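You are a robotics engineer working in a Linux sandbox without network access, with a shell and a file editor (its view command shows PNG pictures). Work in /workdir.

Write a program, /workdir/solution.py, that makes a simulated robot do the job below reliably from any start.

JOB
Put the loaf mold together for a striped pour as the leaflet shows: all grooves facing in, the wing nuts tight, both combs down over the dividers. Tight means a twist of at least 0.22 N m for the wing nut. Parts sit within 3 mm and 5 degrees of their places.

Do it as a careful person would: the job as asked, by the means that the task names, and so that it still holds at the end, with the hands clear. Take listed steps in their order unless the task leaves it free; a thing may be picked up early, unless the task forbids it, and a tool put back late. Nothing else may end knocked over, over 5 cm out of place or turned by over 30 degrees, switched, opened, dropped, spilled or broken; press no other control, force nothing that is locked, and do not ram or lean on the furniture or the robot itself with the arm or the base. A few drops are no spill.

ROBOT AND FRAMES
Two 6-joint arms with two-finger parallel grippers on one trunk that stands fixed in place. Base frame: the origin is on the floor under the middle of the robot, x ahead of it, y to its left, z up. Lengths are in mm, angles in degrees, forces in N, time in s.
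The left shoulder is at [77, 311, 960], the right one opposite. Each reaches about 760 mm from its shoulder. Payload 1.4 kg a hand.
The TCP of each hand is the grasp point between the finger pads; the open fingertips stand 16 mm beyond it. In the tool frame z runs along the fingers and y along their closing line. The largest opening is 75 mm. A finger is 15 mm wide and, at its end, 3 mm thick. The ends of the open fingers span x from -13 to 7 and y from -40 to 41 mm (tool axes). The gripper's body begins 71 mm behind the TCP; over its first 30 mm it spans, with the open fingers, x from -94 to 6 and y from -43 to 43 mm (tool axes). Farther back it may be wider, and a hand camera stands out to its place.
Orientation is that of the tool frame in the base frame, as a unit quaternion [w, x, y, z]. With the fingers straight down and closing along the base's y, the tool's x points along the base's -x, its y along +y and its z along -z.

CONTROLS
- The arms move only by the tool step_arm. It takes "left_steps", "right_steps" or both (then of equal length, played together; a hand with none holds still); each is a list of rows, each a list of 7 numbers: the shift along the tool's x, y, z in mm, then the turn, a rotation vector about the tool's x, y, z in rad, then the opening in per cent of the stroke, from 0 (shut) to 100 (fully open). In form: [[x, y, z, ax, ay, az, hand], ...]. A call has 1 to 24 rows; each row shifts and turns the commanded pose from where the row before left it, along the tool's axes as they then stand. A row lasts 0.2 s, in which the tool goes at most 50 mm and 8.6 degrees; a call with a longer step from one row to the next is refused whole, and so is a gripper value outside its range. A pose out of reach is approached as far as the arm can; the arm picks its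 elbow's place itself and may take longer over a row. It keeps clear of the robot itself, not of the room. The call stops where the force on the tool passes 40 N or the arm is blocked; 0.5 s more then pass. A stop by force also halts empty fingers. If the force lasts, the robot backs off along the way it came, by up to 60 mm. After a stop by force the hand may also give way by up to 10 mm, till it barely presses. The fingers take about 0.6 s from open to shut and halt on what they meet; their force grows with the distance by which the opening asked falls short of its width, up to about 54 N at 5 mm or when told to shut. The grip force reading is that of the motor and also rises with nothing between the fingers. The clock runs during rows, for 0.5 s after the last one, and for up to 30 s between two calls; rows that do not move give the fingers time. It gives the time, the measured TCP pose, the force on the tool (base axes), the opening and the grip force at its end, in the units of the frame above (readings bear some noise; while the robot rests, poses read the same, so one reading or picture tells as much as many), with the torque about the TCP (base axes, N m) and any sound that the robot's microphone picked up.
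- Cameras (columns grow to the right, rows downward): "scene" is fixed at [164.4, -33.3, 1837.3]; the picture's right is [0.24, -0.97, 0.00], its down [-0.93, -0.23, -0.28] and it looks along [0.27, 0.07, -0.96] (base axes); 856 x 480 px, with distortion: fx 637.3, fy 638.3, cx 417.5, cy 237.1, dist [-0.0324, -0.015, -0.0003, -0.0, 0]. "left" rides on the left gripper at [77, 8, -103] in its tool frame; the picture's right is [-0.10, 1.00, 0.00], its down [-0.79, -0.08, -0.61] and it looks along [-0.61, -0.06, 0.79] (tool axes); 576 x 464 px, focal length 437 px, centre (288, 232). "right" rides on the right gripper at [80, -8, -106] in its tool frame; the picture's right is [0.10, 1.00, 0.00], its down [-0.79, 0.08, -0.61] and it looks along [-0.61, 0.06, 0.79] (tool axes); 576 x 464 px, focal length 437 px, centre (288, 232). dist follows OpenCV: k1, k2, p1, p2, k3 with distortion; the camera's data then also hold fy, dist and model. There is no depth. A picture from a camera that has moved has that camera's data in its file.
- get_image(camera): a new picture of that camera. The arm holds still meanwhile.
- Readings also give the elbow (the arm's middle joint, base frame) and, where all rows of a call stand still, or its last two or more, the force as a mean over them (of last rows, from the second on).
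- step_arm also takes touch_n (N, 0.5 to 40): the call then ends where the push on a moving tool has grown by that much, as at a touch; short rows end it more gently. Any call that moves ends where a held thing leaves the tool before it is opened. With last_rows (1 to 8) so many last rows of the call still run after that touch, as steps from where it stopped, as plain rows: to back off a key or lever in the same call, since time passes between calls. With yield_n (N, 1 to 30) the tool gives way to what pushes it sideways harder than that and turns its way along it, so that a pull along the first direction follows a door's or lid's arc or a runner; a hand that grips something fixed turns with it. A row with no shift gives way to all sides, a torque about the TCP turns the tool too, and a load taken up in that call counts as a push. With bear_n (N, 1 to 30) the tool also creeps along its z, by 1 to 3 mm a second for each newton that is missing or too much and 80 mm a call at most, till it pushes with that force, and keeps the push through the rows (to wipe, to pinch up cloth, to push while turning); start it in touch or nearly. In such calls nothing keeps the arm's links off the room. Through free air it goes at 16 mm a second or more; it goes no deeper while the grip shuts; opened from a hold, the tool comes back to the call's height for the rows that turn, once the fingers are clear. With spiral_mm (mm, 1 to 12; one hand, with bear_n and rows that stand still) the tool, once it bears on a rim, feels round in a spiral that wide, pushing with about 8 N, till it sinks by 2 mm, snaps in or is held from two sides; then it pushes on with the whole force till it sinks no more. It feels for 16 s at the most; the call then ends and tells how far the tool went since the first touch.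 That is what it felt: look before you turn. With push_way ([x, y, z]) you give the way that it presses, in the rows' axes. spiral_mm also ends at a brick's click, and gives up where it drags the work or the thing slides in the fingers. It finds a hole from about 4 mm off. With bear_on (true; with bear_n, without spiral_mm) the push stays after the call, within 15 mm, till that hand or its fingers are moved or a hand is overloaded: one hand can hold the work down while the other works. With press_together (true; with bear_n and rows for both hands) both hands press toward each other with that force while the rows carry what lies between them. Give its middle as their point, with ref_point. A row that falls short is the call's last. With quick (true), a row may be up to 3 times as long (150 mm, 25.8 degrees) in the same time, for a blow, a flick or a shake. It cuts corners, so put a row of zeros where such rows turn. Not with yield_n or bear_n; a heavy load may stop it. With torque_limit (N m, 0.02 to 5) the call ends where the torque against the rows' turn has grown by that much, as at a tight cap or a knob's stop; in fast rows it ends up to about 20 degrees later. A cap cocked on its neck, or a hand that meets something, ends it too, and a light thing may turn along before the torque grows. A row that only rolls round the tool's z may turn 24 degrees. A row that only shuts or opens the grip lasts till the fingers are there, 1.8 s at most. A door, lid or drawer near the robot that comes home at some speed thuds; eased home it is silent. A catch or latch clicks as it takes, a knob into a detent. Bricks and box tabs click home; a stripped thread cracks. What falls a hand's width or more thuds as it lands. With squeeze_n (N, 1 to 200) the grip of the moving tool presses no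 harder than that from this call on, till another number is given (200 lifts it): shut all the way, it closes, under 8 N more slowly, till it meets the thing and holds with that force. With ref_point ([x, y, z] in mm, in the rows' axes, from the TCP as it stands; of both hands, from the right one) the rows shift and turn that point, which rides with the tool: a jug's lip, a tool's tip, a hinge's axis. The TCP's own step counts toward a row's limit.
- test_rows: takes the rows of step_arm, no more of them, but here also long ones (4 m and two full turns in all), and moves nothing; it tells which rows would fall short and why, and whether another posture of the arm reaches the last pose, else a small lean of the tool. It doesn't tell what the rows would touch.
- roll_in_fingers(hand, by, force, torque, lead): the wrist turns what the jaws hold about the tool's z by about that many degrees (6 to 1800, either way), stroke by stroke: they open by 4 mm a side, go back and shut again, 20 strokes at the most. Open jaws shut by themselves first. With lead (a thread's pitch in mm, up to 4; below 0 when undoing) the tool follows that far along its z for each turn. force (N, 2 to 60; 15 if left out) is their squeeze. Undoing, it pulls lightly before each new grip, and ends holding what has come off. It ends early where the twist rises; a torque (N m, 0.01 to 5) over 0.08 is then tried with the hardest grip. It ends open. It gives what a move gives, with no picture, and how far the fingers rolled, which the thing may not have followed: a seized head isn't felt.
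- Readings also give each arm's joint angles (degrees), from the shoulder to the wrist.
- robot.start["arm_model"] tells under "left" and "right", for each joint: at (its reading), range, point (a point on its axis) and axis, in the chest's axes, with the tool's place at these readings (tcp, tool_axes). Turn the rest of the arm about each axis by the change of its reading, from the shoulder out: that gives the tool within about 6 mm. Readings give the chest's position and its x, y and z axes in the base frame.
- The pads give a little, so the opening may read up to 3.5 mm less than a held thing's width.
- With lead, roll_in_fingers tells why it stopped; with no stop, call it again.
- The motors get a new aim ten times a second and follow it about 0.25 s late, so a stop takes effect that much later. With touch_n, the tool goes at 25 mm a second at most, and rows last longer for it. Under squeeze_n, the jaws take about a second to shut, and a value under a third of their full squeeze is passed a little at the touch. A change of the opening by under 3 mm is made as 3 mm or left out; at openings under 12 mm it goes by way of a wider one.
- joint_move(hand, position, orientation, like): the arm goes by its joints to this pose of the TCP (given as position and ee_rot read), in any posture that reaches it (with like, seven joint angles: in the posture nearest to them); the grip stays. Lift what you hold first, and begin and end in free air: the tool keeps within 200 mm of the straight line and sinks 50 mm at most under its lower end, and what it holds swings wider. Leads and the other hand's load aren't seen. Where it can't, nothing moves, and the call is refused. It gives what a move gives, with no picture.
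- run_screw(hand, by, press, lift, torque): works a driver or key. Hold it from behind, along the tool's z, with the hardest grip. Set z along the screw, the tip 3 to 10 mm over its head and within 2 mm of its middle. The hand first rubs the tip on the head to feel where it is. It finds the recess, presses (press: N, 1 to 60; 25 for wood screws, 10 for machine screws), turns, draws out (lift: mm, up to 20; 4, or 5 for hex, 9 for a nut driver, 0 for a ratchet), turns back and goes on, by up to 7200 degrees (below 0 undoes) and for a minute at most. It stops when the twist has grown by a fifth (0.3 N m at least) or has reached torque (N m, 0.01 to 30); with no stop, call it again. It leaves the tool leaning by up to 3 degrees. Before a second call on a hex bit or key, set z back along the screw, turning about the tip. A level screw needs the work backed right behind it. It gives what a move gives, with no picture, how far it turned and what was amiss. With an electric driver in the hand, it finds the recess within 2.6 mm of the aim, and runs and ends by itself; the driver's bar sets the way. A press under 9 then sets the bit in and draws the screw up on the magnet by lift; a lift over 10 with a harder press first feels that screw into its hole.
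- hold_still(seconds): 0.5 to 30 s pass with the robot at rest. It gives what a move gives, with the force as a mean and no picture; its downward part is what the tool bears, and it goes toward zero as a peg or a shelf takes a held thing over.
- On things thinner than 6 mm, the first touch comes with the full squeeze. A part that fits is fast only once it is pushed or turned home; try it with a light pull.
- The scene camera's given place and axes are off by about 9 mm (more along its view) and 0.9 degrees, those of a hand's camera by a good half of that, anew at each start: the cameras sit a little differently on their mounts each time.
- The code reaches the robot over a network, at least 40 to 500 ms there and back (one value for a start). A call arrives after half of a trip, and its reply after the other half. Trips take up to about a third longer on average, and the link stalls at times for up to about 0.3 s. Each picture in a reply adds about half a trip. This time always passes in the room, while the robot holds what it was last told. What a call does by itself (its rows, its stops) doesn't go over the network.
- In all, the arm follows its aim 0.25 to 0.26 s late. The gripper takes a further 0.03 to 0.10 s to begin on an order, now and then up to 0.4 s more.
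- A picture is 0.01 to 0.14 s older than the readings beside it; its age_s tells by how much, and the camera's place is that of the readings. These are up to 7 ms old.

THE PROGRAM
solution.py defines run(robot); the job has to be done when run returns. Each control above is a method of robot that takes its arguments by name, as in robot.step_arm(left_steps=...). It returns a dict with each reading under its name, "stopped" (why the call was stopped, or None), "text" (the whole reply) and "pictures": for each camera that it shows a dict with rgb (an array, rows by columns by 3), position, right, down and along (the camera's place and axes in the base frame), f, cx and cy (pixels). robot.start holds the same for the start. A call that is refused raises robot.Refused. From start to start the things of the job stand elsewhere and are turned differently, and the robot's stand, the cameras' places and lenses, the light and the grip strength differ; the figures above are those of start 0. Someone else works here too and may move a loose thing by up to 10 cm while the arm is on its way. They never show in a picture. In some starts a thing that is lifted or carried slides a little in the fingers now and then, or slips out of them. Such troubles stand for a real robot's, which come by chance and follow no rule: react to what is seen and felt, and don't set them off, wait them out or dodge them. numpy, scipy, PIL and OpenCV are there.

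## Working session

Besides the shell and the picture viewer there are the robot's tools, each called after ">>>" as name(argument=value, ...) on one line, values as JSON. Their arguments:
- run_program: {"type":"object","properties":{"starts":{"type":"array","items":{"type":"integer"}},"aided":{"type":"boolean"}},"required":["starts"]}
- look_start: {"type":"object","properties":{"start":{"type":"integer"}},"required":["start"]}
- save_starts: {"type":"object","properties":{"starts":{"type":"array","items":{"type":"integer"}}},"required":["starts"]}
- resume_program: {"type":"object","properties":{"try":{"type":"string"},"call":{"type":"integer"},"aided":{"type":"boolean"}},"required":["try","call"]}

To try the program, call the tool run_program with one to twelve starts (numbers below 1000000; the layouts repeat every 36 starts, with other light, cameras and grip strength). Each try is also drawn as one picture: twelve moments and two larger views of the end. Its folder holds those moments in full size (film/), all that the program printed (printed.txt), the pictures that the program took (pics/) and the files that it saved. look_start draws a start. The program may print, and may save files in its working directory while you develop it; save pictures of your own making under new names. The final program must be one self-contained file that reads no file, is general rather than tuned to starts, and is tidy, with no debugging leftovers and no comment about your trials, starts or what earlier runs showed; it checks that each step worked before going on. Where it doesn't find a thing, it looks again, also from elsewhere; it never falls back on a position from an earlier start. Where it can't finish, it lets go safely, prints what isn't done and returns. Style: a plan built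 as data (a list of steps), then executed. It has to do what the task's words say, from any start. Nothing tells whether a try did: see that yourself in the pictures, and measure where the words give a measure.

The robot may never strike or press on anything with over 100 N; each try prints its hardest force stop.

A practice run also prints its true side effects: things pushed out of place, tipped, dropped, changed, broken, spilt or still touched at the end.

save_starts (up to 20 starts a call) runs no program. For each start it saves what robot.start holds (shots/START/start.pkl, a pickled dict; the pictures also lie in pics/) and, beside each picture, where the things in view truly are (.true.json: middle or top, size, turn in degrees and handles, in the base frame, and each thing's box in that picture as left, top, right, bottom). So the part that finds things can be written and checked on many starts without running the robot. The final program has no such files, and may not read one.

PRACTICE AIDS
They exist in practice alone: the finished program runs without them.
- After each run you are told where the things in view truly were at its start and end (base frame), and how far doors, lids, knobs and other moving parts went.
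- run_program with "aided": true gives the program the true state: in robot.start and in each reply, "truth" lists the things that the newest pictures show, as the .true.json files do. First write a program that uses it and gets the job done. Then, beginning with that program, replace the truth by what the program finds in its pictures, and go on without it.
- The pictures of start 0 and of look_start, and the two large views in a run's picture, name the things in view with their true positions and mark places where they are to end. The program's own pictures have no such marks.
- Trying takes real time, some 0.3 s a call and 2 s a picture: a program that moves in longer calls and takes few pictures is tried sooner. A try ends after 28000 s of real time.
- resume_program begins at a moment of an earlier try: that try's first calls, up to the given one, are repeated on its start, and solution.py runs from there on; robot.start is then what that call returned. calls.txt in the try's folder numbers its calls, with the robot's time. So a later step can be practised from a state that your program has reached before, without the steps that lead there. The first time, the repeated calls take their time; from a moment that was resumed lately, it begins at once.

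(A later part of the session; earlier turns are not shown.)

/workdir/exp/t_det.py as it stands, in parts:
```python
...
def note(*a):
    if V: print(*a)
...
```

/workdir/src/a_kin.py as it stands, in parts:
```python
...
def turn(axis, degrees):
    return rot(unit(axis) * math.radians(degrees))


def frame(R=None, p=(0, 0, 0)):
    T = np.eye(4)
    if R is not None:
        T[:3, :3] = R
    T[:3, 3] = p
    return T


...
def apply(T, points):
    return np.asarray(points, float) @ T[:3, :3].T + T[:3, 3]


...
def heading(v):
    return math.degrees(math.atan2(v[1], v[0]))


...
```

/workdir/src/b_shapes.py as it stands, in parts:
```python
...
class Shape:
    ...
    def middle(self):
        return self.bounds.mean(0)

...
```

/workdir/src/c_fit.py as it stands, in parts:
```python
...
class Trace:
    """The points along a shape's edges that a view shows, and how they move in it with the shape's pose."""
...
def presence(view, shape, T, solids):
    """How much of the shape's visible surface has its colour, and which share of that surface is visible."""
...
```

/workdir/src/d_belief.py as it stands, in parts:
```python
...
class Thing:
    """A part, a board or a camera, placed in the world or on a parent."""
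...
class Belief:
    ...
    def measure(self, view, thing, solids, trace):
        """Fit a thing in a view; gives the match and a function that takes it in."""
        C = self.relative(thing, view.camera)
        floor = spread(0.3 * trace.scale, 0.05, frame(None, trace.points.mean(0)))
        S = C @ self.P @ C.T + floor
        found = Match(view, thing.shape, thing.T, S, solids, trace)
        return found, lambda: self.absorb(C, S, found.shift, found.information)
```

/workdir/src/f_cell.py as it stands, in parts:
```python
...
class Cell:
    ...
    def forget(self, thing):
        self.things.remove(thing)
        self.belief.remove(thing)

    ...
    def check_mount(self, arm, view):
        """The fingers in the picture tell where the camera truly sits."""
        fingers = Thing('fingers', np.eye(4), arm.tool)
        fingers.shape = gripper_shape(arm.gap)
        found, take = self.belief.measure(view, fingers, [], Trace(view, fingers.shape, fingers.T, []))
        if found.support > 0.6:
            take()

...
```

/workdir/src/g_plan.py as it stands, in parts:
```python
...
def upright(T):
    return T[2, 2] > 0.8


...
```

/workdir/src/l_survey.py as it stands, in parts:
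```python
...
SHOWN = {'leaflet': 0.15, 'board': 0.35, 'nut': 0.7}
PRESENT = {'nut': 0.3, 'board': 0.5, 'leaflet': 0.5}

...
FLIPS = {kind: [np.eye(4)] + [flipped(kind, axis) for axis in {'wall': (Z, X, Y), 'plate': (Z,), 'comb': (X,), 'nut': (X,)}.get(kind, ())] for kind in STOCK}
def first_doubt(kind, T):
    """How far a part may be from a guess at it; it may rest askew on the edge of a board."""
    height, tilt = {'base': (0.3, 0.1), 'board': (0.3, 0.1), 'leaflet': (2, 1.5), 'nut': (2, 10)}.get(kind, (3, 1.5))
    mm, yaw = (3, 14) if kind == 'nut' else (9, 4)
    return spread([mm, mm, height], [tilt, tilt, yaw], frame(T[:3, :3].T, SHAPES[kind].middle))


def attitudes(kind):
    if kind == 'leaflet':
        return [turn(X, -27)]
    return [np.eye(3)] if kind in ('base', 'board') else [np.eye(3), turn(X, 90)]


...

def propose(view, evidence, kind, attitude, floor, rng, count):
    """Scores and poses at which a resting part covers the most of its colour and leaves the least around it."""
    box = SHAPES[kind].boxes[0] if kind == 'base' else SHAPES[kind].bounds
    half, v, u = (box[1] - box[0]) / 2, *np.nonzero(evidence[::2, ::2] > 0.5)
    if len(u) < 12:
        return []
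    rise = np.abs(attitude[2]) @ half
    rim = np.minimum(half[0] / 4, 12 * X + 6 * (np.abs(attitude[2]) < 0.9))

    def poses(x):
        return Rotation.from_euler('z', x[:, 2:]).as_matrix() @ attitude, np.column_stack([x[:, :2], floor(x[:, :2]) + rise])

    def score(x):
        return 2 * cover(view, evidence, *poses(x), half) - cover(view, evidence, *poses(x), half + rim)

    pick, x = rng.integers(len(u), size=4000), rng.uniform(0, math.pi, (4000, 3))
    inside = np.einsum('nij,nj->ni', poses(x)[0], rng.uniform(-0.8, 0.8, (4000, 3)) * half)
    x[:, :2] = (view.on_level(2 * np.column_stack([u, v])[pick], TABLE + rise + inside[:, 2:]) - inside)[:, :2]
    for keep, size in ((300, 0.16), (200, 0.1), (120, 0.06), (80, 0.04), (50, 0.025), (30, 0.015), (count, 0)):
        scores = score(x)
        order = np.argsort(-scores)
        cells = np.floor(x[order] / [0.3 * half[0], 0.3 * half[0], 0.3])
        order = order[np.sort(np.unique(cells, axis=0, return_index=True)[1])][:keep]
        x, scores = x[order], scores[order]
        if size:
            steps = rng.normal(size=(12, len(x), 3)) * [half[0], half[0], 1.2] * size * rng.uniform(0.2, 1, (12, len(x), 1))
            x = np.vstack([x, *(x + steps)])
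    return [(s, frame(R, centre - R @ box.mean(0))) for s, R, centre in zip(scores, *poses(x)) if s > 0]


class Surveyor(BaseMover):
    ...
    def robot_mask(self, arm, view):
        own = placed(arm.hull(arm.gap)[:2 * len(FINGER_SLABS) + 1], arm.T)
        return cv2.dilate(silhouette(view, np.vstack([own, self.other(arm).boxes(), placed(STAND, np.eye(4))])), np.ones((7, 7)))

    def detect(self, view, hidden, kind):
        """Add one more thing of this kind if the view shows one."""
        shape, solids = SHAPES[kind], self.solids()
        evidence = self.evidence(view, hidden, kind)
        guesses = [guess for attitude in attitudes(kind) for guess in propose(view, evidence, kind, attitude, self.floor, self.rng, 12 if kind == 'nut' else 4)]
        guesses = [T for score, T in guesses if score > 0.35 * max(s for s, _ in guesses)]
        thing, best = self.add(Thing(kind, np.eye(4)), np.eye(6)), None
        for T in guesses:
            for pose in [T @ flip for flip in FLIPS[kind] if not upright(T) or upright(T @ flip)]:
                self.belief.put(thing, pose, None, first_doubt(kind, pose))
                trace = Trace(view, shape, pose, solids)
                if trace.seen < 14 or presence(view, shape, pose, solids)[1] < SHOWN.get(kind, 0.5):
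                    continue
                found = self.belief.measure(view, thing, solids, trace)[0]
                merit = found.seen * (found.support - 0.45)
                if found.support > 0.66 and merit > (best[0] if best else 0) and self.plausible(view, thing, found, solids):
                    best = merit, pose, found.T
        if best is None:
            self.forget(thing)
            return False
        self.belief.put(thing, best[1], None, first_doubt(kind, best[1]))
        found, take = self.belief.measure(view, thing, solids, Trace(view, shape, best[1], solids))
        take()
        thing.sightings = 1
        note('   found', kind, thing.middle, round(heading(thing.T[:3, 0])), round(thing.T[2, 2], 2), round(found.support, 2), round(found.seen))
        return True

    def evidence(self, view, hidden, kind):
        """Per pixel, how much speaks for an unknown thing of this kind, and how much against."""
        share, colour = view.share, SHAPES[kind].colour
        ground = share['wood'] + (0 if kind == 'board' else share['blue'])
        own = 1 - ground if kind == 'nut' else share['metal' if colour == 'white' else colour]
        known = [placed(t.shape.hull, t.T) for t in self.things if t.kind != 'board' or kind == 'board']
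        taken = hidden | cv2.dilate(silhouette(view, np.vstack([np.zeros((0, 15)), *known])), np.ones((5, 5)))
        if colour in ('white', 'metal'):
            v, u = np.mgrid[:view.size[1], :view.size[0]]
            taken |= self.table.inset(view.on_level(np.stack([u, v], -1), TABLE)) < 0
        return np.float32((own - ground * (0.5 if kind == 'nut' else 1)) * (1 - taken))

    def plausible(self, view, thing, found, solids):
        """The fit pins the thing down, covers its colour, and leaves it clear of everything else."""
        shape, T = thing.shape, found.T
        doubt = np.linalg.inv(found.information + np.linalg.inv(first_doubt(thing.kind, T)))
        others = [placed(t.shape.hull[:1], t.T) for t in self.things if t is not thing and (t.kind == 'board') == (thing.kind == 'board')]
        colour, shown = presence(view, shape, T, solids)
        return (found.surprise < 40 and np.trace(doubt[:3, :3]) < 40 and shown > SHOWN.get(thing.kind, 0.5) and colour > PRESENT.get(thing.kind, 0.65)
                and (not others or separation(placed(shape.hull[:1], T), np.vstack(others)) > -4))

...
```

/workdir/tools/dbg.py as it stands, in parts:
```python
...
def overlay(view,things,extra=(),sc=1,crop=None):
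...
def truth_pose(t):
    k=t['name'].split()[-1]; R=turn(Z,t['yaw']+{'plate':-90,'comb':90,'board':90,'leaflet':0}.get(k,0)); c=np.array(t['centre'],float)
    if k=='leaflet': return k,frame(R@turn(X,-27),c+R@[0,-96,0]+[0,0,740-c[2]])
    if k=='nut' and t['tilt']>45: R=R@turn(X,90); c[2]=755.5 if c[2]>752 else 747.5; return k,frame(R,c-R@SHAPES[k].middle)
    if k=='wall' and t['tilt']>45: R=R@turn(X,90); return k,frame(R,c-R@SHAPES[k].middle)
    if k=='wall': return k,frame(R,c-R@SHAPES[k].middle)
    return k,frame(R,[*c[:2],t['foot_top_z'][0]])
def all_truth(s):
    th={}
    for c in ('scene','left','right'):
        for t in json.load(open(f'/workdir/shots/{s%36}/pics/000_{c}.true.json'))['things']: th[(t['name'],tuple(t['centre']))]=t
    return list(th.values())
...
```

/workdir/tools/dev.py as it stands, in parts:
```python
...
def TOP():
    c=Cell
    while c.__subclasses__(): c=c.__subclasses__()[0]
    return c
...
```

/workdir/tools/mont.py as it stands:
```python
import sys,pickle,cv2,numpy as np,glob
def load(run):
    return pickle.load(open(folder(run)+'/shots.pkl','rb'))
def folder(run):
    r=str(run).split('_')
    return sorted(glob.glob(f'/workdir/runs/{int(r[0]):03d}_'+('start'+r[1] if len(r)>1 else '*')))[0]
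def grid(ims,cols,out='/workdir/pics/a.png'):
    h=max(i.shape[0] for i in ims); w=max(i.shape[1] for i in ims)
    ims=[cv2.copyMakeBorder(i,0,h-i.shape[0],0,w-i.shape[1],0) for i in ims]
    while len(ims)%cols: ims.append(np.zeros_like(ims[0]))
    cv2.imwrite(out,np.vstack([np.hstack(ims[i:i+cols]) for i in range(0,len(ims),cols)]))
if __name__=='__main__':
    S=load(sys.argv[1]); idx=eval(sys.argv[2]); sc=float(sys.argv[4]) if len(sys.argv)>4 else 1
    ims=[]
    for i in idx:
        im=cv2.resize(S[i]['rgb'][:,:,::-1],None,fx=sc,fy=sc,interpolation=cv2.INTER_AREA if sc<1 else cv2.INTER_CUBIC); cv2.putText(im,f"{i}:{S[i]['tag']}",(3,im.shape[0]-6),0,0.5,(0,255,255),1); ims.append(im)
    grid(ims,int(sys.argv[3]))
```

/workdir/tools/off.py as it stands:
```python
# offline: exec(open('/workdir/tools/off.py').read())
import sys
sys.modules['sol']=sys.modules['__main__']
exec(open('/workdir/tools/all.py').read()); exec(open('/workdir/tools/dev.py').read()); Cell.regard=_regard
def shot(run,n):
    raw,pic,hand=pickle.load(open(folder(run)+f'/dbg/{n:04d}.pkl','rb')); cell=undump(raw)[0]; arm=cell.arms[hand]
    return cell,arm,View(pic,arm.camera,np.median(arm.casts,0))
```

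```bash
cd /workdir; cat tools/dev.py tools/mk.py exp/t_det.py exp/s1.py exp/i1.py; ls exp tools
```

```text
# development harness: exec'd after the sources, inside module 'sol'
import os,copy,traceback
class Spy:
    def __init__(s,robot,n=0): s.r=robot; s.start=robot.start; s.Refused=robot.Refused; s.n=n; s.truth=robot.start.get('truth'); s.log=open('replies.txt','w')
    def __getattr__(s,k):
        f=getattr(s.r,k)
        def g(**a):
            s.n+=1; r=f(**a)
            if r.get('truth'): s.truth=r['truth']
            if k!='get_image':
                s.log.write(f"#{s.n} {k} { {x:(len(v) if isinstance(v,list) and x.endswith('steps') else v) for x,v in a.items()} }\n{r['text']}\n"); s.log.flush()
            return r
        return g
TAG=['']
def note(*a):
    with open('notes.txt','a') as f: print(f'[{CELL[0].robot.n}]' if CELL else '',*a,file=f)
CELL=[]
_regard=Cell.regard
def regard(self,view,*a,**k):
    raw=dump(self) if RAW else None
    m=_regard(self,view,*a,**k)
    os.makedirs('dbg',exist_ok=True); n=self.robot.n
    im=overlay(view,self.things,[(gripper_shape(a.gap),a.T) for a in self.arms.values()])
    cv2.putText(im,f'{n} {view.camera.parent.hand[0] if view.camera.parent else "s"} {TAG[0]}',(3,im.shape[0]-6),0,0.5,(0,255,255),1)
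    cv2.imwrite(f'dbg/{n:04d}.jpg',im,[1,88])
    if raw: pickle.dump((raw,view.picture,view.camera.parent.hand if view.camera.parent else 'scene'),open(f'dbg/{n:04d}.pkl','wb'))
    with open('looks.txt','a') as f:
        print(n,TAG[0],' '.join(f"{t.kind[:3]}{self.things.index(t)}:{x.support:.2f}/{x.seen:.0f}/{getattr(x,'surprise',0):.0f}{'' if x.good else '!'}" for t,x in m.items()),file=f)
    return m
Cell.regard=regard
RAW=True
_vinit=View.__init__
def vinit(self,picture,*a,**k): self.picture=picture; _vinit(self,picture,*a,**k)
View.__init__=vinit
def dump(cell,extra=None):
    fs={k:cell.__dict__.pop(k) for k,v in list(cell.__dict__.items()) if callable(v)}
    try: return dump0(cell,extra)
    finally: cell.__dict__.update(fs)
def dump0(cell,extra=None):
    r,rep=cell.robot,cell.reply; cell.robot=None; cell.reply={k:v for k,v in rep.items() if k!='pictures'}
    hs={a:a.hulls for a in cell.arms.values()}
    for a in hs: a.hulls={}
    try: return pickle.dumps((cell,extra,r.n))
    finally:
        cell.robot,cell.reply=r,rep
        for a,h in hs.items(): a.hulls=h
def ckpt(cell,extra=None):
    os.makedirs('ckpt',exist_ok=True); open(f'ckpt/{cell.robot.n:04d}.pkl','wb').write(dump(cell,extra)); note('checkpoint',TAG[0])
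def undump(b):
    cell,extra,n=pickle.loads(b)
    cell.__dict__.setdefault('unseen',np.zeros((0,15)))
    for t in cell.things:
        if t.kind in SHAPES: t.shape=SHAPES[t.kind]
    return cell,extra,n
def restore(robot,run,n):
    f=folder(run)+f'/ckpt/{n:04d}.pkl'
    cell,extra,n=undump(open(f,'rb').read() if os.path.exists(f) else pickle.load(open(folder(run)+f'/dbg/{n:04d}.pkl','rb'))[0])
    cell.robot=Spy(robot,n); CELL[:]=[cell]; cell.__class__=TOP()
    for t in cell.things:
        if t.seat: t.seat=next(s for s in WALL_SEATS+PLATE_SEATS+NUT_SEATS+DIVIDER_SEATS+COMB_SEATS if s.name==t.seat.name)
    return cell,extra
def start_no(): return int(os.getcwd().split('start')[-1].split('_')[0])
def TOP():
    c=Cell
    while c.__subclasses__(): c=c.__subclasses__()[0]
    return c
def truth_cell(robot):
    cell=TOP()(Spy(robot)); CELL[:]=[cell]
    for t in all_truth(start_no()):
        k,T=truth_pose(t)
        up=inv(frame(T[:3,:3]))
        S=spread([2,2,.3],[.1,.1,2],up) if k not in('nut',) and t['tilt']<1 else spread(2,8 if k=='nut' else 3)
        cell.add(Thing(k,T),S)
    cell.mark_clips()
    return cell
def tell(cell,kind):
    cell.robot.get_image(camera='scene')
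    for t in cell.robot.truth or []:
        if t['name'].endswith(kind): note('   truth',t['name'],t['centre'],'yaw',t['yaw'],'tilt',t['tilt'],t['foot_top_z'],{k:v for k,v in t.items() if k not in('name','centre','size','yaw','tilt','foot_top_z','box')})
def feel(cell,arm):
    r=cell.reply; h=arm.hand
    return f"p{arm.T[:3,3].round(1)} aim-read{(arm.aim[:3,3]-read_frame(r,h)[:3,3]).round(1)} F{np.array(r[h+'_force'])} M{np.array(r[h+'_wrist_torque'])} gap {arm.gap} g {r[h+'_grasp_force']} {r['stopped'] or ''}"
# mk.py EXP [assignments]: solution.py that runs exp/EXP.py under the harness;  mk.py final: the real thing
import sys,glob
if sys.argv[1]=='final':
    open('/workdir/solution.py','w').write(''.join(l for f in sorted(glob.glob('/workdir/src/*.py')) for l in open(f) if not l.strip().startswith('note(')))
else:
    open('/workdir/solution.py','w').write(f'''import sys,types
M=types.ModuleType('sol'); sys.modules['sol']=M
for f in ('tools/all.py','tools/dev.py','exp/{sys.argv[1]}.py'): exec(compile(open('/workdir/'+f).read(),'/workdir/'+f,'exec'),M.__dict__)
exec({';'.join(sys.argv[2:])!r},M.__dict__)
def run(robot):
    try: M.run(robot)
    except Exception:
        import traceback; traceback.print_exc(file=sys.stdout)
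''')
exec(open('/workdir/tools/off.py').read())
V=len(sys.argv)>2
def note(*a):
    if V: print(*a)
def report(c,s):
    out=[]; left=list(c.things)
    for t in all_truth(s):
        k,T=truth_pose(t); m=apply(T,SHAPES[k].middle)
        th=min([x for x in left if x.kind==k],key=lambda x:np.linalg.norm(x.middle-m),default=None)
        if th is None or np.linalg.norm(th.middle-m)>40: out.append(f'NO-{k}{m[:2].round()}'); continue
        left.remove(th); d=np.linalg.norm(th.middle-m); a=min(apart(th.T,T@frame(turn(ax,180 if ax is not None else 0) if ax is not None else None))[1] for ax in (None,X,Y,Z))
        fl=k in('wall','plate') and upright(T) and th.T[:3,1]@T[:3,1]<0
        if d>14 or a>(28 if k=='nut' else 6) or fl: out.append(f'{k}:{d:.0f}/{a:.0f}{"F" if fl else ""}')
    return ' '.join(out+[f'+{x.kind}{x.middle[:2].round()}' for x in left])+f' table {c.table.near},{c.table.right}'
for s in eval(sys.argv[1]):
    run=f'26_{s}'; ns=sorted(int(f[-8:-4]) for f in glob.glob(folder(run)+'/dbg/*.pkl')); t0=time.time(); ims=[]
    c=shot(run,ns[0])[0]; c.__class__=TOP()
    for n in ns:
        raw,pic,hand=pickle.load(open(folder(run)+f'/dbg/{n:04d}.pkl','rb')); d=undump(raw)[0]
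        for h,a in c.arms.items(): c.belief.follow(a.tool,d.arms[h].q); a.gap=d.arms[h].gap; a.casts=d.arms[h].casts
        arm=c.arms[hand]; c.picture=lambda a:View(pic,a.camera,np.median(a.casts,0))
        note('view',n); view,_=c.scan(arm); ims.append(cv2.resize(overlay(view,c.things,[(gripper_shape(75),arm.T)]),None,fx=.8,fy=.8,interpolation=cv2.INTER_LINEAR))
    print(s,report(c,s),f'{time.time()-t0:.0f}s',flush=True)
    if V: grid(ims,4)
def run(robot):
    cell=TOP()(Spy(robot)); CELL[:]=[cell]
    cell.unseen=placed(UNSEEN,np.eye(4))
    for a in cell.arms.values(): cell.scan(a)
    for a in cell.arms.values(): cell.park(a); cell.scan(a)
    cell.search(views=8); note(cell.table.near,cell.table.right)
SEATS=WALL_SEATS+PLATE_SEATS+NUT_SEATS+DIVIDER_SEATS+COMB_SEATS
FROM=None
def fit(cell,seat):
    TAG[0]=seat.name
    for n in range(4):
        P=[Planner(cell,th) for th in cell.all(seat.kind) if not th.seat]
        m=cheapest(p.direct(seat) for p in P)
        if m:
            cell.take(m)
            if seat.kind=='nut': cell.start_nut(m,seat); ckpt(cell); cell.tighten(seat)
            else: cell.insert(m,seat)
            return
        m=cheapest(p.regrip(seat) for p in P) or cheapest(p.fetch() for p in P)
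        cell.take(m); cell.put_down(m)
def run(robot):
    if FROM:
        cell,_=restore(robot,*FROM); cell.__class__=TOP()
        for t in cell.things:
            if t.seat: t.seat=next(s for s in WALL_SEATS+PLATE_SEATS+NUT_SEATS+DIVIDER_SEATS+COMB_SEATS if s.name==t.seat.name)
    else:
        cell=truth_cell(robot)
        for a in cell.arms.values():
            v=cell.picture(a); cell.check_mount(a,v); cell.regard(v)
        for a in cell.arms.values():
            cell.park(a); cell.look(a)
        for a in cell.arms.values():
            cell.watch(a,[cell.base],[cell.base.middle]); cell.look(a)
    for seat in SEATS:
        if any(t.seat is seat for t in cell.things): continue
        fit(cell,seat); ckpt(cell)
exp:
b1.py
e1.py
e2.py
e3.py
e4.py
e5.py
fit0.py
h1.py
i1.py
mini.py
n1.py
n2.py
n3.py
n4.py
n5.py
n6.py
n7.py
nlib.py
s1.py
t_arm.py
t_arm2.py
t_ba.py
t_base.py
t_class.py
t_det.py
t_dims.py
t_ekf.py
t_finger0.py
t_finger1.py
t_full.py
t_nut0.py
t_p2.py
t_plan.py
t_play.py
t_play2.py
t_play3.py
t_space.py
t_stat.py
t_table.py
t_trunk.py

tools:
__pycache__
all.py
dbg.py
dev.py
mk.py
mont.py
off.py
sub.py
top.py
v.py
```

```bash
cd /workdir; cat tools/off.py tools/dbg.py tools/all.py | head -120; time python exp/t_det.py '[4]' v | tail -40
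```

```text
# offline: exec(open('/workdir/tools/off.py').read())
import sys
sys.modules['sol']=sys.modules['__main__']
exec(open('/workdir/tools/all.py').read()); exec(open('/workdir/tools/dev.py').read()); Cell.regard=_regard
def shot(run,n):
    raw,pic,hand=pickle.load(open(folder(run)+f'/dbg/{n:04d}.pkl','rb')); cell=undump(raw)[0]; arm=cell.arms[hand]
    return cell,arm,View(pic,arm.camera,np.median(arm.casts,0))
# debugging helpers (exec after the sources)
import sys,pickle,json,glob
sys.path.insert(0,'/workdir/tools')
from mont import load,grid,folder
np.set_printoptions(precision=2,suppress=True,linewidth=220)
def overlay(view,things,extra=(),sc=1,crop=None):
    im=cv2.resize(np.ascontiguousarray(view.rgb[:,:,::-1]),None,fx=sc,fy=sc,interpolation=cv2.INTER_CUBIC)
    for th in things:
        t=Trace(view,th.shape,th.T,[(o.shape,o.T) for o in things if o is not th]+list(extra),3.0)
        if not t.count: continue
        t.probe(4)
        for u,s in zip((t.uv+.5)*sc-.5,t.support()):
            c=(0,255,0) if s>.5 else (0,0,255)
            x,y=int(u[0]+.5),int(u[1]+.5); im[y:y+1+(sc>1.5),x:x+1+(sc>1.5)]=c
    if crop: im=im[int(crop[1]*sc):int(crop[3]*sc),int(crop[0]*sc):int(crop[2]*sc)]
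    return np.ascontiguousarray(im)
def truth_pose(t):
    k=t['name'].split()[-1]; R=turn(Z,t['yaw']+{'plate':-90,'comb':90,'board':90,'leaflet':0}.get(k,0)); c=np.array(t['centre'],float)
    if k=='leaflet': return k,frame(R@turn(X,-27),c+R@[0,-96,0]+[0,0,740-c[2]])
    if k=='nut' and t['tilt']>45: R=R@turn(X,90); c[2]=755.5 if c[2]>752 else 747.5; return k,frame(R,c-R@SHAPES[k].middle)
    if k=='wall' and t['tilt']>45: R=R@turn(X,90); return k,frame(R,c-R@SHAPES[k].middle)
    if k=='wall': return k,frame(R,c-R@SHAPES[k].middle)
    return k,frame(R,[*c[:2],t['foot_top_z'][0]])
def all_truth(s):
    th={}
    for c in ('scene','left','right'):
        for t in json.load(open(f'/workdir/shots/{s%36}/pics/000_{c}.true.json'))['things']: th[(t['name'],tuple(t['centre']))]=t
    return list(th.values())
def read_pose(r,h):
    q=r[h+'_ee_rot']; return frame(Rotation.from_quat([*q[1:],q[0]]).as_matrix(),r[h+'_position'])
def classpic(v):
    pal=dict(white=[255,255,255],wood=[60,130,190],blue=[200,80,0],teal=[160,160,0],pink=[180,80,255],yellow=[0,255,255],dark=[40,40,40])
    return sum(v.share[c][...,None]*np.float32(p) for c,p in pal.items()).astype(np.uint8)
def dT(A,B): return twist(inv(A)@B)*[1,1,1,57.3,57.3,57.3]
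import glob as _g
for _f in sorted(_g.glob('/workdir/src/*.py'))+['/workdir/tools/dbg.py']: exec(compile(open(_f).read(),_f,'exec'))
view 1
   found base [490.15  41.18 788.99] 22 1.0 0.96 212
   found plate [430.76 331.7  779.33] -173 1.0 0.94 98
   found nut [313.25 -82.95 748.  ] 94 -0.04 0.67 25
view 2
   found comb [ 579.71 -348.95  759.12] 180 1.0 0.94 78
view 4
   found board [501.28 383.57 744.  ] 5 1.0 0.95 148
   found plate [563.97 345.91 784.98] -174 1.0 0.7 117
   found nut [381.19 397.22 754.58] 140 0.27 0.66 27
view 6
   dropped nut [307.29 -81.78 747.38]
   found divider [ 575.83 -184.39  740.93] -178 0.01 0.67 65
   found comb [ 582.46 -281.07  759.46] -178 1.0 0.83 74
view 8
   found nut [ 380.51 -168.16  749.75] 68 1.0 0.67 30
view 11
view 14
   dropped nut [382.54 395.7  754.66]
   found nut [389.69 408.95 755.17] 44 -0.12 0.73 22
view 16
   found board [ 532.36 -247.14  744.  ] 2 1.0 0.96 97
view 18
   dropped nut [389.62 408.83 755.1 ]
   found wall [474.82 564.88 753.4 ] -166 -0.0 1.0 128
view 20
   found nut [ 457.59 -282.55  755.53] 143 0.06 0.97 37
   found nut [ 473.68 -380.27  747.46] -27 -0.08 0.9 34
view 23
   found wall [499.14 411.5  783.88] 5 1.0 0.98 159
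4 base:20/2 wall:34/2 plate:28/2 wall:30/2 plate:26/1 NO-divider[ 560. -164.] NO-divider[ 560. -204.] NO-divider[ 560. -244.] comb:15/2 comb:15/2 NO-nut[ 621. -388.] nut:16/96 board:28/2 +divider[ 570. -189.] table 312.5,-577.5 28s
real	0m28.744s
user	0m38.654s
sys	0m1.338s
```

View /workdir/pics/a.png

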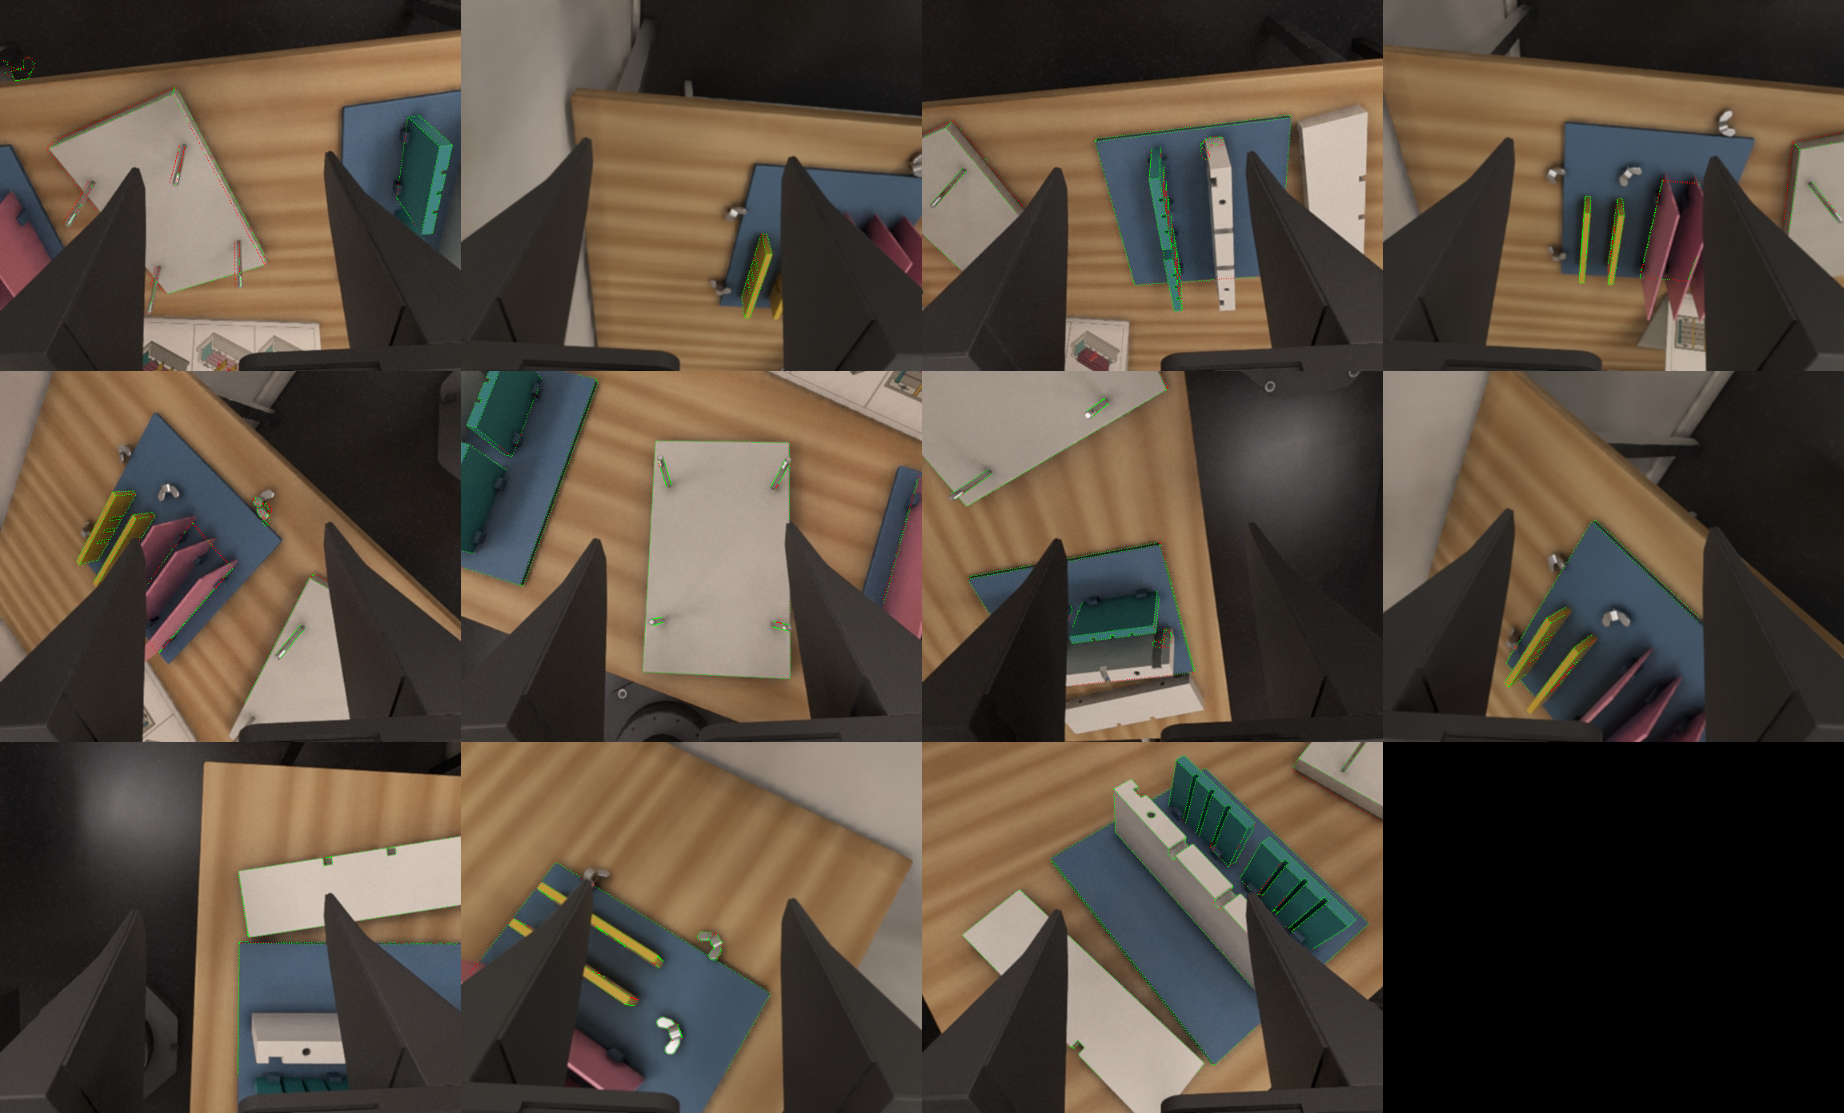

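```bash
cd /workdir; cat tools/sub.py; python - <<'E'
import re
s=open('src/l_survey.py').read()
a=s.index("    def detect(self"); b=s.index("    def evidence(self")
s=s[:a]+'''    def detect(self, view, hidden, kind):
        """Add one more thing of this kind if the view shows one."""
        shape, solids = SHAPES[kind], self.solids()
        evidence = self.evidence(view, hidden, kind)
        guesses = [guess for attitude in attitudes(kind) for guess in propose(view, evidence, kind, attitude, self.floor, self.rng)]
        guesses = [T for score, T in guesses if score > 0.3 * max(s for s, _ in guesses)]
        thing, best = self.add(Thing(kind, np.eye(4)), np.eye(6)), (0.0, None)
        for pose in [T @ flip for T in guesses for flip in FLIPS[kind] if not upright(T) or upright(T @ flip)]:
            if presence(view, shape, pose, solids)[1] < SHOWN.get(kind, 0.4):
                continue
            self.belief.put(thing, pose, None, first_doubt(kind, pose))
            trace = Trace(view, shape, pose, solids)
            if trace.seen > 18:
                found, take = self.belief.measure(view, thing, solids, trace)
                merit = found.seen * (found.support - 0.6)
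                if merit > best[0] and self.plausible(view, thing, found, solids):
                    best = merit, pose, take, found
        if best[1] is None:
            self.forget(thing)
            return False
        self.belief.put(thing, best[1], None, first_doubt(kind, best[1]))
        best[2]()
        thing.sightings = 1
        note('   found', kind, thing.middle, round(heading(thing.T[:3, 0])), round(thing.T[2, 2], 2), round(best[3].support, 2), round(best[3].seen))
        return True

'''+s[b:]
s=s.replace("def propose(view, evidence, kind, attitude, floor, rng, count):","def propose(view, evidence, kind, attitude, floor, rng):").replace("(30, 0.015), (count, 0))","(30, 0.015), (GUESSES.get(kind, 4), 0))")
s=s.replace("PRESENT = {","GUESSES = {'nut': 10, 'divider': 10}\nPRESENT = {")
s=s.replace("return (found.surprise < 40 and np.trace","return (found.support > (0.82 if thing.kind == 'nut' or not upright(T) else 0.72) and found.surprise < 40\n                and np.trace")
open('src/l_survey.py','w').write(s)
s=open('exp/t_det.py').read()
s=s.replace("out=[]; left=list(c.things)","out=[]; left=list(c.things)\n    A=[];B=[]\n    for t in all_truth(s):\n        k,T=truth_pose(t); m=apply(T,SHAPES[k].middle)\n        for x in left:\n            if x.kind==k and k in('base','board','plate') and np.linalg.norm(x.middle-m)<60: A.append(m[:2]);B.append(x.middle[:2])\n    A=np.array(A);B=np.array(B);a=(A-A.mean(0))@[1,1j];b=(B-B.mean(0))@[1,1j];R=turn(Z,np.degrees(np.angle((b*a.conj()).sum())));W=frame(R,[*(B.mean(0)-R[:2,:2]@A.mean(0)),0]); out.append(f'[off {np.linalg.norm(A.mean(0)-B.mean(0)):.0f}]')")
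s=s.replace("k,T=truth_pose(t); m=apply(T,SHAPES[k].middle)\n        th=","k,T=truth_pose(t); T=W@T; m=apply(T,SHAPES[k].middle)\n        th=").replace(">40: out",">25: out")
open('exp/t_det.py','w').write(s)
E
(OMP_NUM_THREADS=1 python exp/t_det.py '[0,2,4,9,10,13]' > /tmp/a.txt 2>&1 &  OMP_NUM_THREADS=1 python exp/t_det.py '[16,20,27,28,33,34]' > /tmp/b.txt 2>&1; wait); cat /tmp/a.txt /tmp/b.txt
```

```text
def sub(f,a,b):
    f='/workdir/'+f if not f.startswith('/') else f
    s=open(f).read(); assert s.count(a)==1,(f,a[:80],s.count(a)); open(f,'w').write(s.replace(a,b))
0 [off 25] NO-divider[ 490. -100.] NO-comb[ 507. -236.] NO-nut[ 483. -338.] NO-nut[ 308. -337.] NO-nut[ 627. -168.] NO-board[ 466. -197.] +comb[ 505. -320.] +nut[ 479. -376.] table 257.5,-557.5 38s
2 [off 36] NO-base[396. 161.] NO-divider[397. -40.] NO-divider[398. -80.] NO-divider[ 400. -120.] NO-comb[ 417. -176.] NO-comb[ 419. -221.] nut:21/28 nut:15/11 NO-nut[ 465. -277.] NO-board[ 376. -138.] NO-leaflet[626. 167.] +comb[ 402. -254.] +comb[ 401. -204.] table 152.5,-477.5 31s
4 [off 23] NO-divider[ 549. -151.] NO-nut[ 616. -373.] +leaflet[ 154. -278.] table 307.5,-577.5 34s
9 [off 15] NO-base[435.  58.] wall:16/3 plate:14/2 wall:14/1 NO-plate[322. 344.] divider:22/10 NO-divider[ 414. -166.] NO-divider[ 414. -206.] NO-comb[ 429. -263.] NO-comb[ 429. -308.] NO-nut[ 224. -377.] NO-nut[ 205. -161.] nut:15/17 NO-nut[221.  -6.] NO-board[ 389. -223.] NO-board[387. 390.] +comb[ 403. -244.] table 192.5,-537.5 47s
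10 [off 7] NO-board[476. 343.] table 262.5,-587.5 30s
13 [off 12] NO-nut[ 601. -457.] +nut[301.  -6.] table 272.5,-652.5 27s
16 [off 13] NO-board[417. 348.] table 212.5,-592.5 23s
20 [off 2] nut:8/35 NO-nut[ 202. -316.] NO-board[381. 280.] NO-board[ 359. -361.] table 147.5,-692.5 26s
27 [off 5] NO-divider[ 451. -199.] NO-nut[ 334. -103.] NO-nut[ 259. -315.] NO-nut[ 256. -405.] table 222.5,-587.5 25s
28 [off 3] NO-nut[ 429. -459.] NO-nut[ 554. -464.] table 272.5,-637.5 29s
33 [off 30] NO-divider[ 545. -144.] NO-divider[ 546. -184.] NO-divider[ 546. -224.] NO-nut[652. -85.] NO-nut[ 469. -401.] NO-nut[ 543. -403.] table 312.5,-557.5 36s
34 [off 18] NO-base[454.  95.] NO-wall[278. 135.] NO-divider[ 471. -104.] NO-divider[ 471. -143.] NO-divider[ 470. -183.] NO-comb[ 484. -241.] NO-nut[298. -25.] NO-nut[ 321. -174.] NO-nut[ 250. -120.] +divider[ 418. -183.] +divider[ 444. -147.] +wall[239. 128.] +nut[ 214. -130.] table 192.5,-522.5 49s
```

```bash
cd /workdir; OMP_NUM_THREADS=2 python exp/t_det.py '[9]' v | tail -60
```

```text
view 1
view 2
   found divider [ 416.43 -122.92  783.33] 173 1.0 0.98 119
   found divider [ 400.85 -155.02  784.29] 170 1.0 0.99 140
   found divider [ 389.94 -193.73  782.83] 169 1.0 1.0 137
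   found comb [ 400.57 -252.63  756.74] 170 1.0 0.94 120
   found comb [ 396.26 -295.32  756.08] -9 1.0 0.94 95
view 4
   found plate [330.35 348.51 776.87] -175 1.0 0.98 133
   found plate [461.98 359.41 776.08] -175 1.0 0.99 122
   found wall [360.17 395.54 771.68] 4 1.0 0.97 176
view 6
   dropped divider [ 409.79 -116.31  784.43]
   found divider [485.18 -91.97 740.65] 171 -0.0 0.86 35
view 8
   dropped wall [358.55 396.95 773.5 ]
   dropped plate [328.16 348.   778.76]
   found wall [384.   584.19 778.07] 36 1.0 0.98 202
   found wall [365.59 409.02 781.7 ] 3 1.0 0.98 192
view 10
view 12
   dropped divider [486.92 -92.04 740.47]
   found base [434.13  59.45 789.16] 92 1.0 0.86 223
view 14
   dropped base [434.13  59.45 789.16]
   found divider [ 364.61 -106.23  781.93] -175 1.0 0.79 19
view 17
view 19
view 21
view 24
   dropped divider [ 397.19 -184.    780.34]
   dropped comb [ 397.53 -287.65  753.16]
   dropped divider [ 372.82 -112.24  784.57]
   found nut [ 310.72 -267.36  747.92] 180 -0.26 0.95 29
9 [off 15] NO-base[435.  58.] wall:16/3 plate:14/2 wall:14/1 NO-plate[322. 344.] divider:22/10 NO-divider[ 414. -166.] NO-divider[ 414. -206.] NO-comb[ 429. -263.] NO-comb[ 429. -308.] NO-nut[ 224. -377.] NO-nut[ 205. -161.] nut:15/17 NO-nut[221.  -6.] NO-board[ 389. -223.] NO-board[387. 390.] +comb[ 403. -244.] table 192.5,-537.5 38s
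```

View /workdir/pics/a.png

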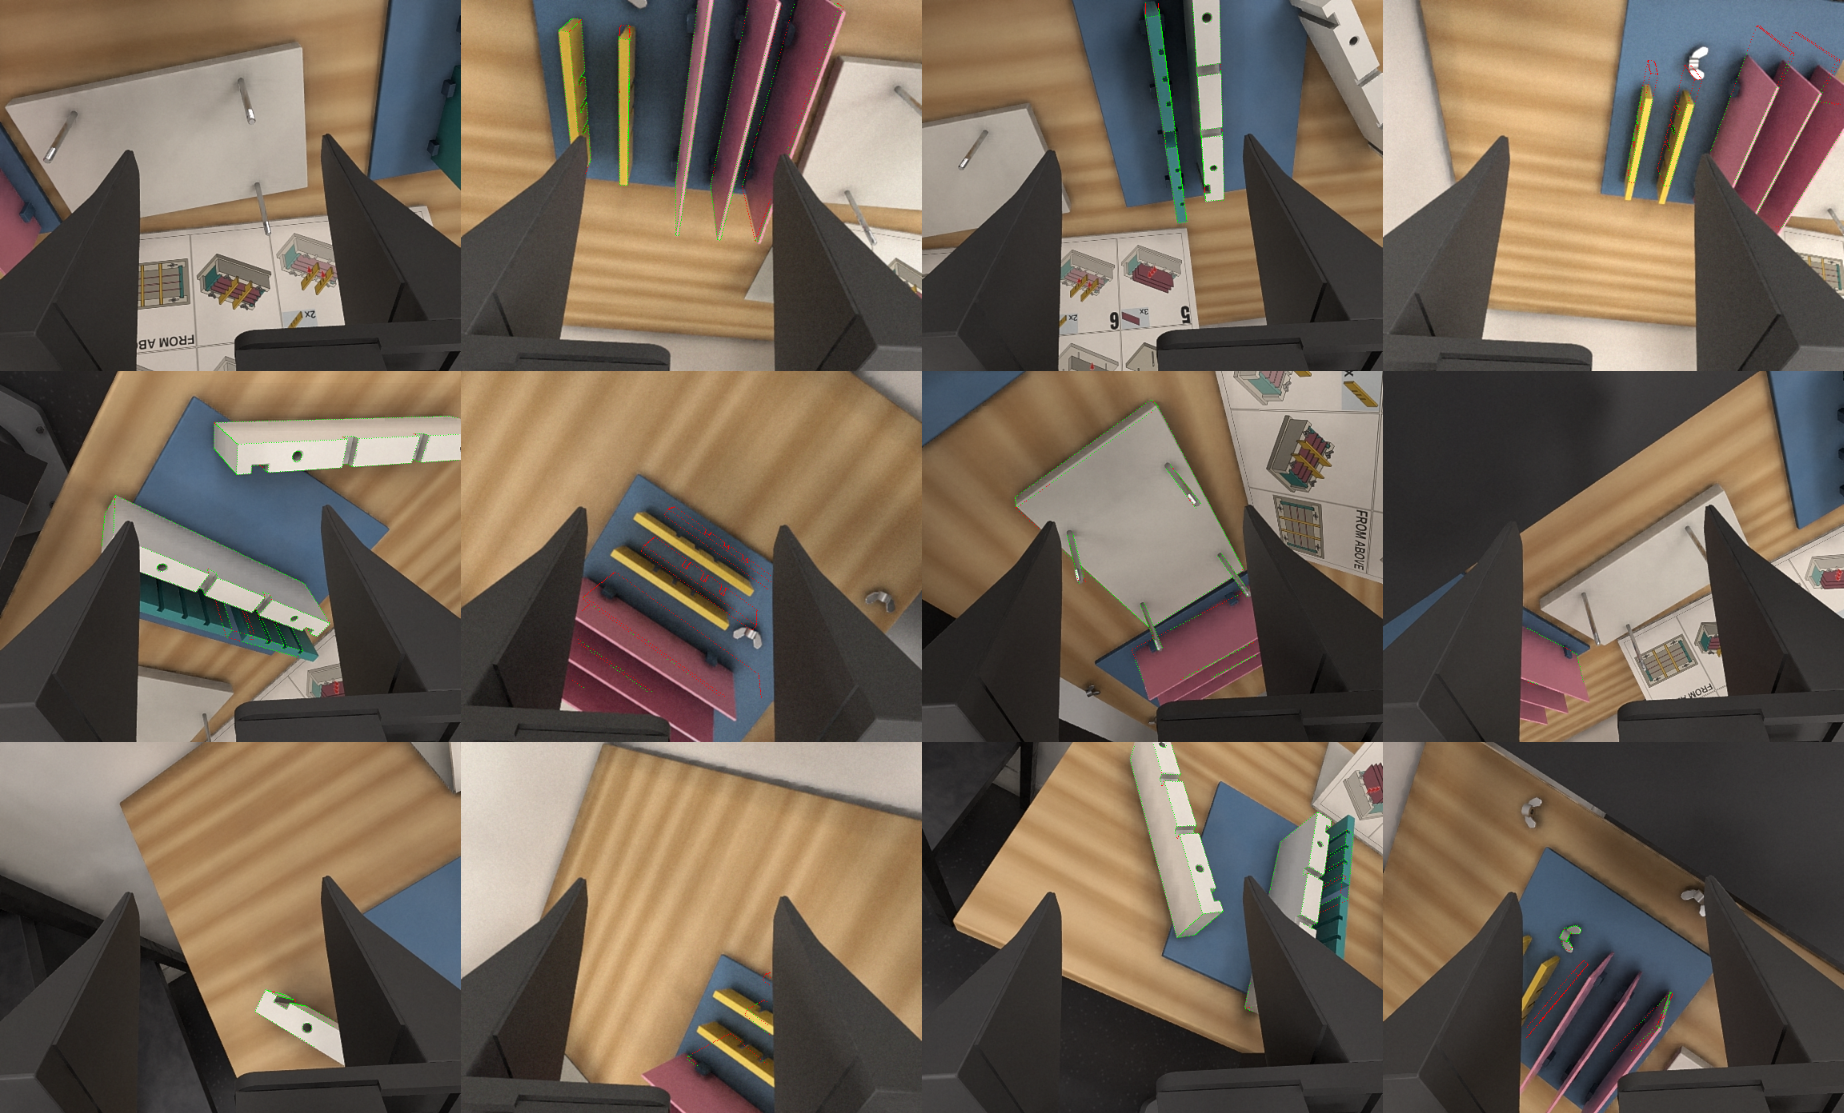

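```bash
cd /workdir; cat > exp/t_det2.py <<'E'
exec(open('/workdir/tools/off.py').read())
def note(*a): pass
kind=sys.argv[2]; ims=[]
for s in eval(sys.argv[1]):
    run=f'26_{s}'; ns=sorted(int(f[-8:-4]) for f in glob.glob(folder(run)+'/dbg/*.pkl'))
    for n in ns[:int(sys.argv[3])]:
        c,arm,view=shot(run,n); c.__class__=TOP(); c.things=[]
        c.check_mount(arm,view); hid=c.robot_mask(arm,view); L=[]
        P=TOP().plausible
        def pl(view,thing,f,solids):
            d=np.linalg.inv(f.information + np.linalg.inv(first_doubt(thing.kind, f.T)))
            L.append((f.seen*(f.support-.3),f.T,f'sup {f.support:.2f} seen {f.seen:.0f} sur {f.surprise:.0f} doubt {np.trace(d[:3,:3]):.0f} pres {np.round(presence(view,thing.shape,f.T,solids),2)}')); return P(c,view,thing,f,solids)
        c.plausible=pl
        ok=c.detect(view,hid,kind); b=max(L,key=lambda x:x[0],default=None)
        print(s,n,ok,b and b[2])
        if not ok and b: c.things=[Thing(kind,b[1])]
        if not ok: ims.append(cv2.resize(overlay(view,c.things,[]),None,fx=.6,fy=.6))
grid(ims,5)
E
OMP_NUM_THREADS=2 python exp/t_det2.py '[0,2,4,9,10,13,16,20,27,28,33,34]' base 1;  OMP_NUM_THREADS=2 python exp/t_det2.py '[9,2]' board 8
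```

```text
0 1 False None
2 1 False None
4 1 True sup 0.96 seen 212 sur 10 doubt 0 pres [0.91 0.82]
9 1 True sup 0.91 seen 244 sur 34 doubt 0 pres [0.92 0.9 ]
10 1 False None
13 1 False None
16 1 True sup 0.98 seen 223 sur 18 doubt 0 pres [0.92 0.94]
20 1 False None
27 1 False None
28 1 False None
33 1 False None
34 1 False None
9 1 False None
9 2 True sup 0.84 seen 121 sur 39 doubt 0 pres [0.52 0.83]
9 4 True sup 0.89 seen 116 sur 20 doubt 1 pres [0.69 0.95]
9 6 False None
9 8 False None
9 10 False None
9 12 False None
9 14 False None
2 1 True sup 0.77 seen 133 sur 35 doubt 0 pres [0.63 0.98]
2 2 True sup 0.74 seen 121 sur 4 doubt 0 pres [0.51 0.81]
2 4 True sup 0.85 seen 107 sur 18 doubt 1 pres [0.62 0.86]
2 6 False None
2 8 False sup 0.82 seen 146 sur 22 doubt 0 pres [0.43 0.7 ]
2 10 False sup 0.61 seen 171 sur 16 doubt 0 pres [0.48 0.94]
2 13 False sup 0.68 seen 133 sur 4 doubt 0 pres [0.59 0.78]
2 15 False sup 0.65 seen 121 sur 21 doubt 0 pres [0.5  0.83]
```

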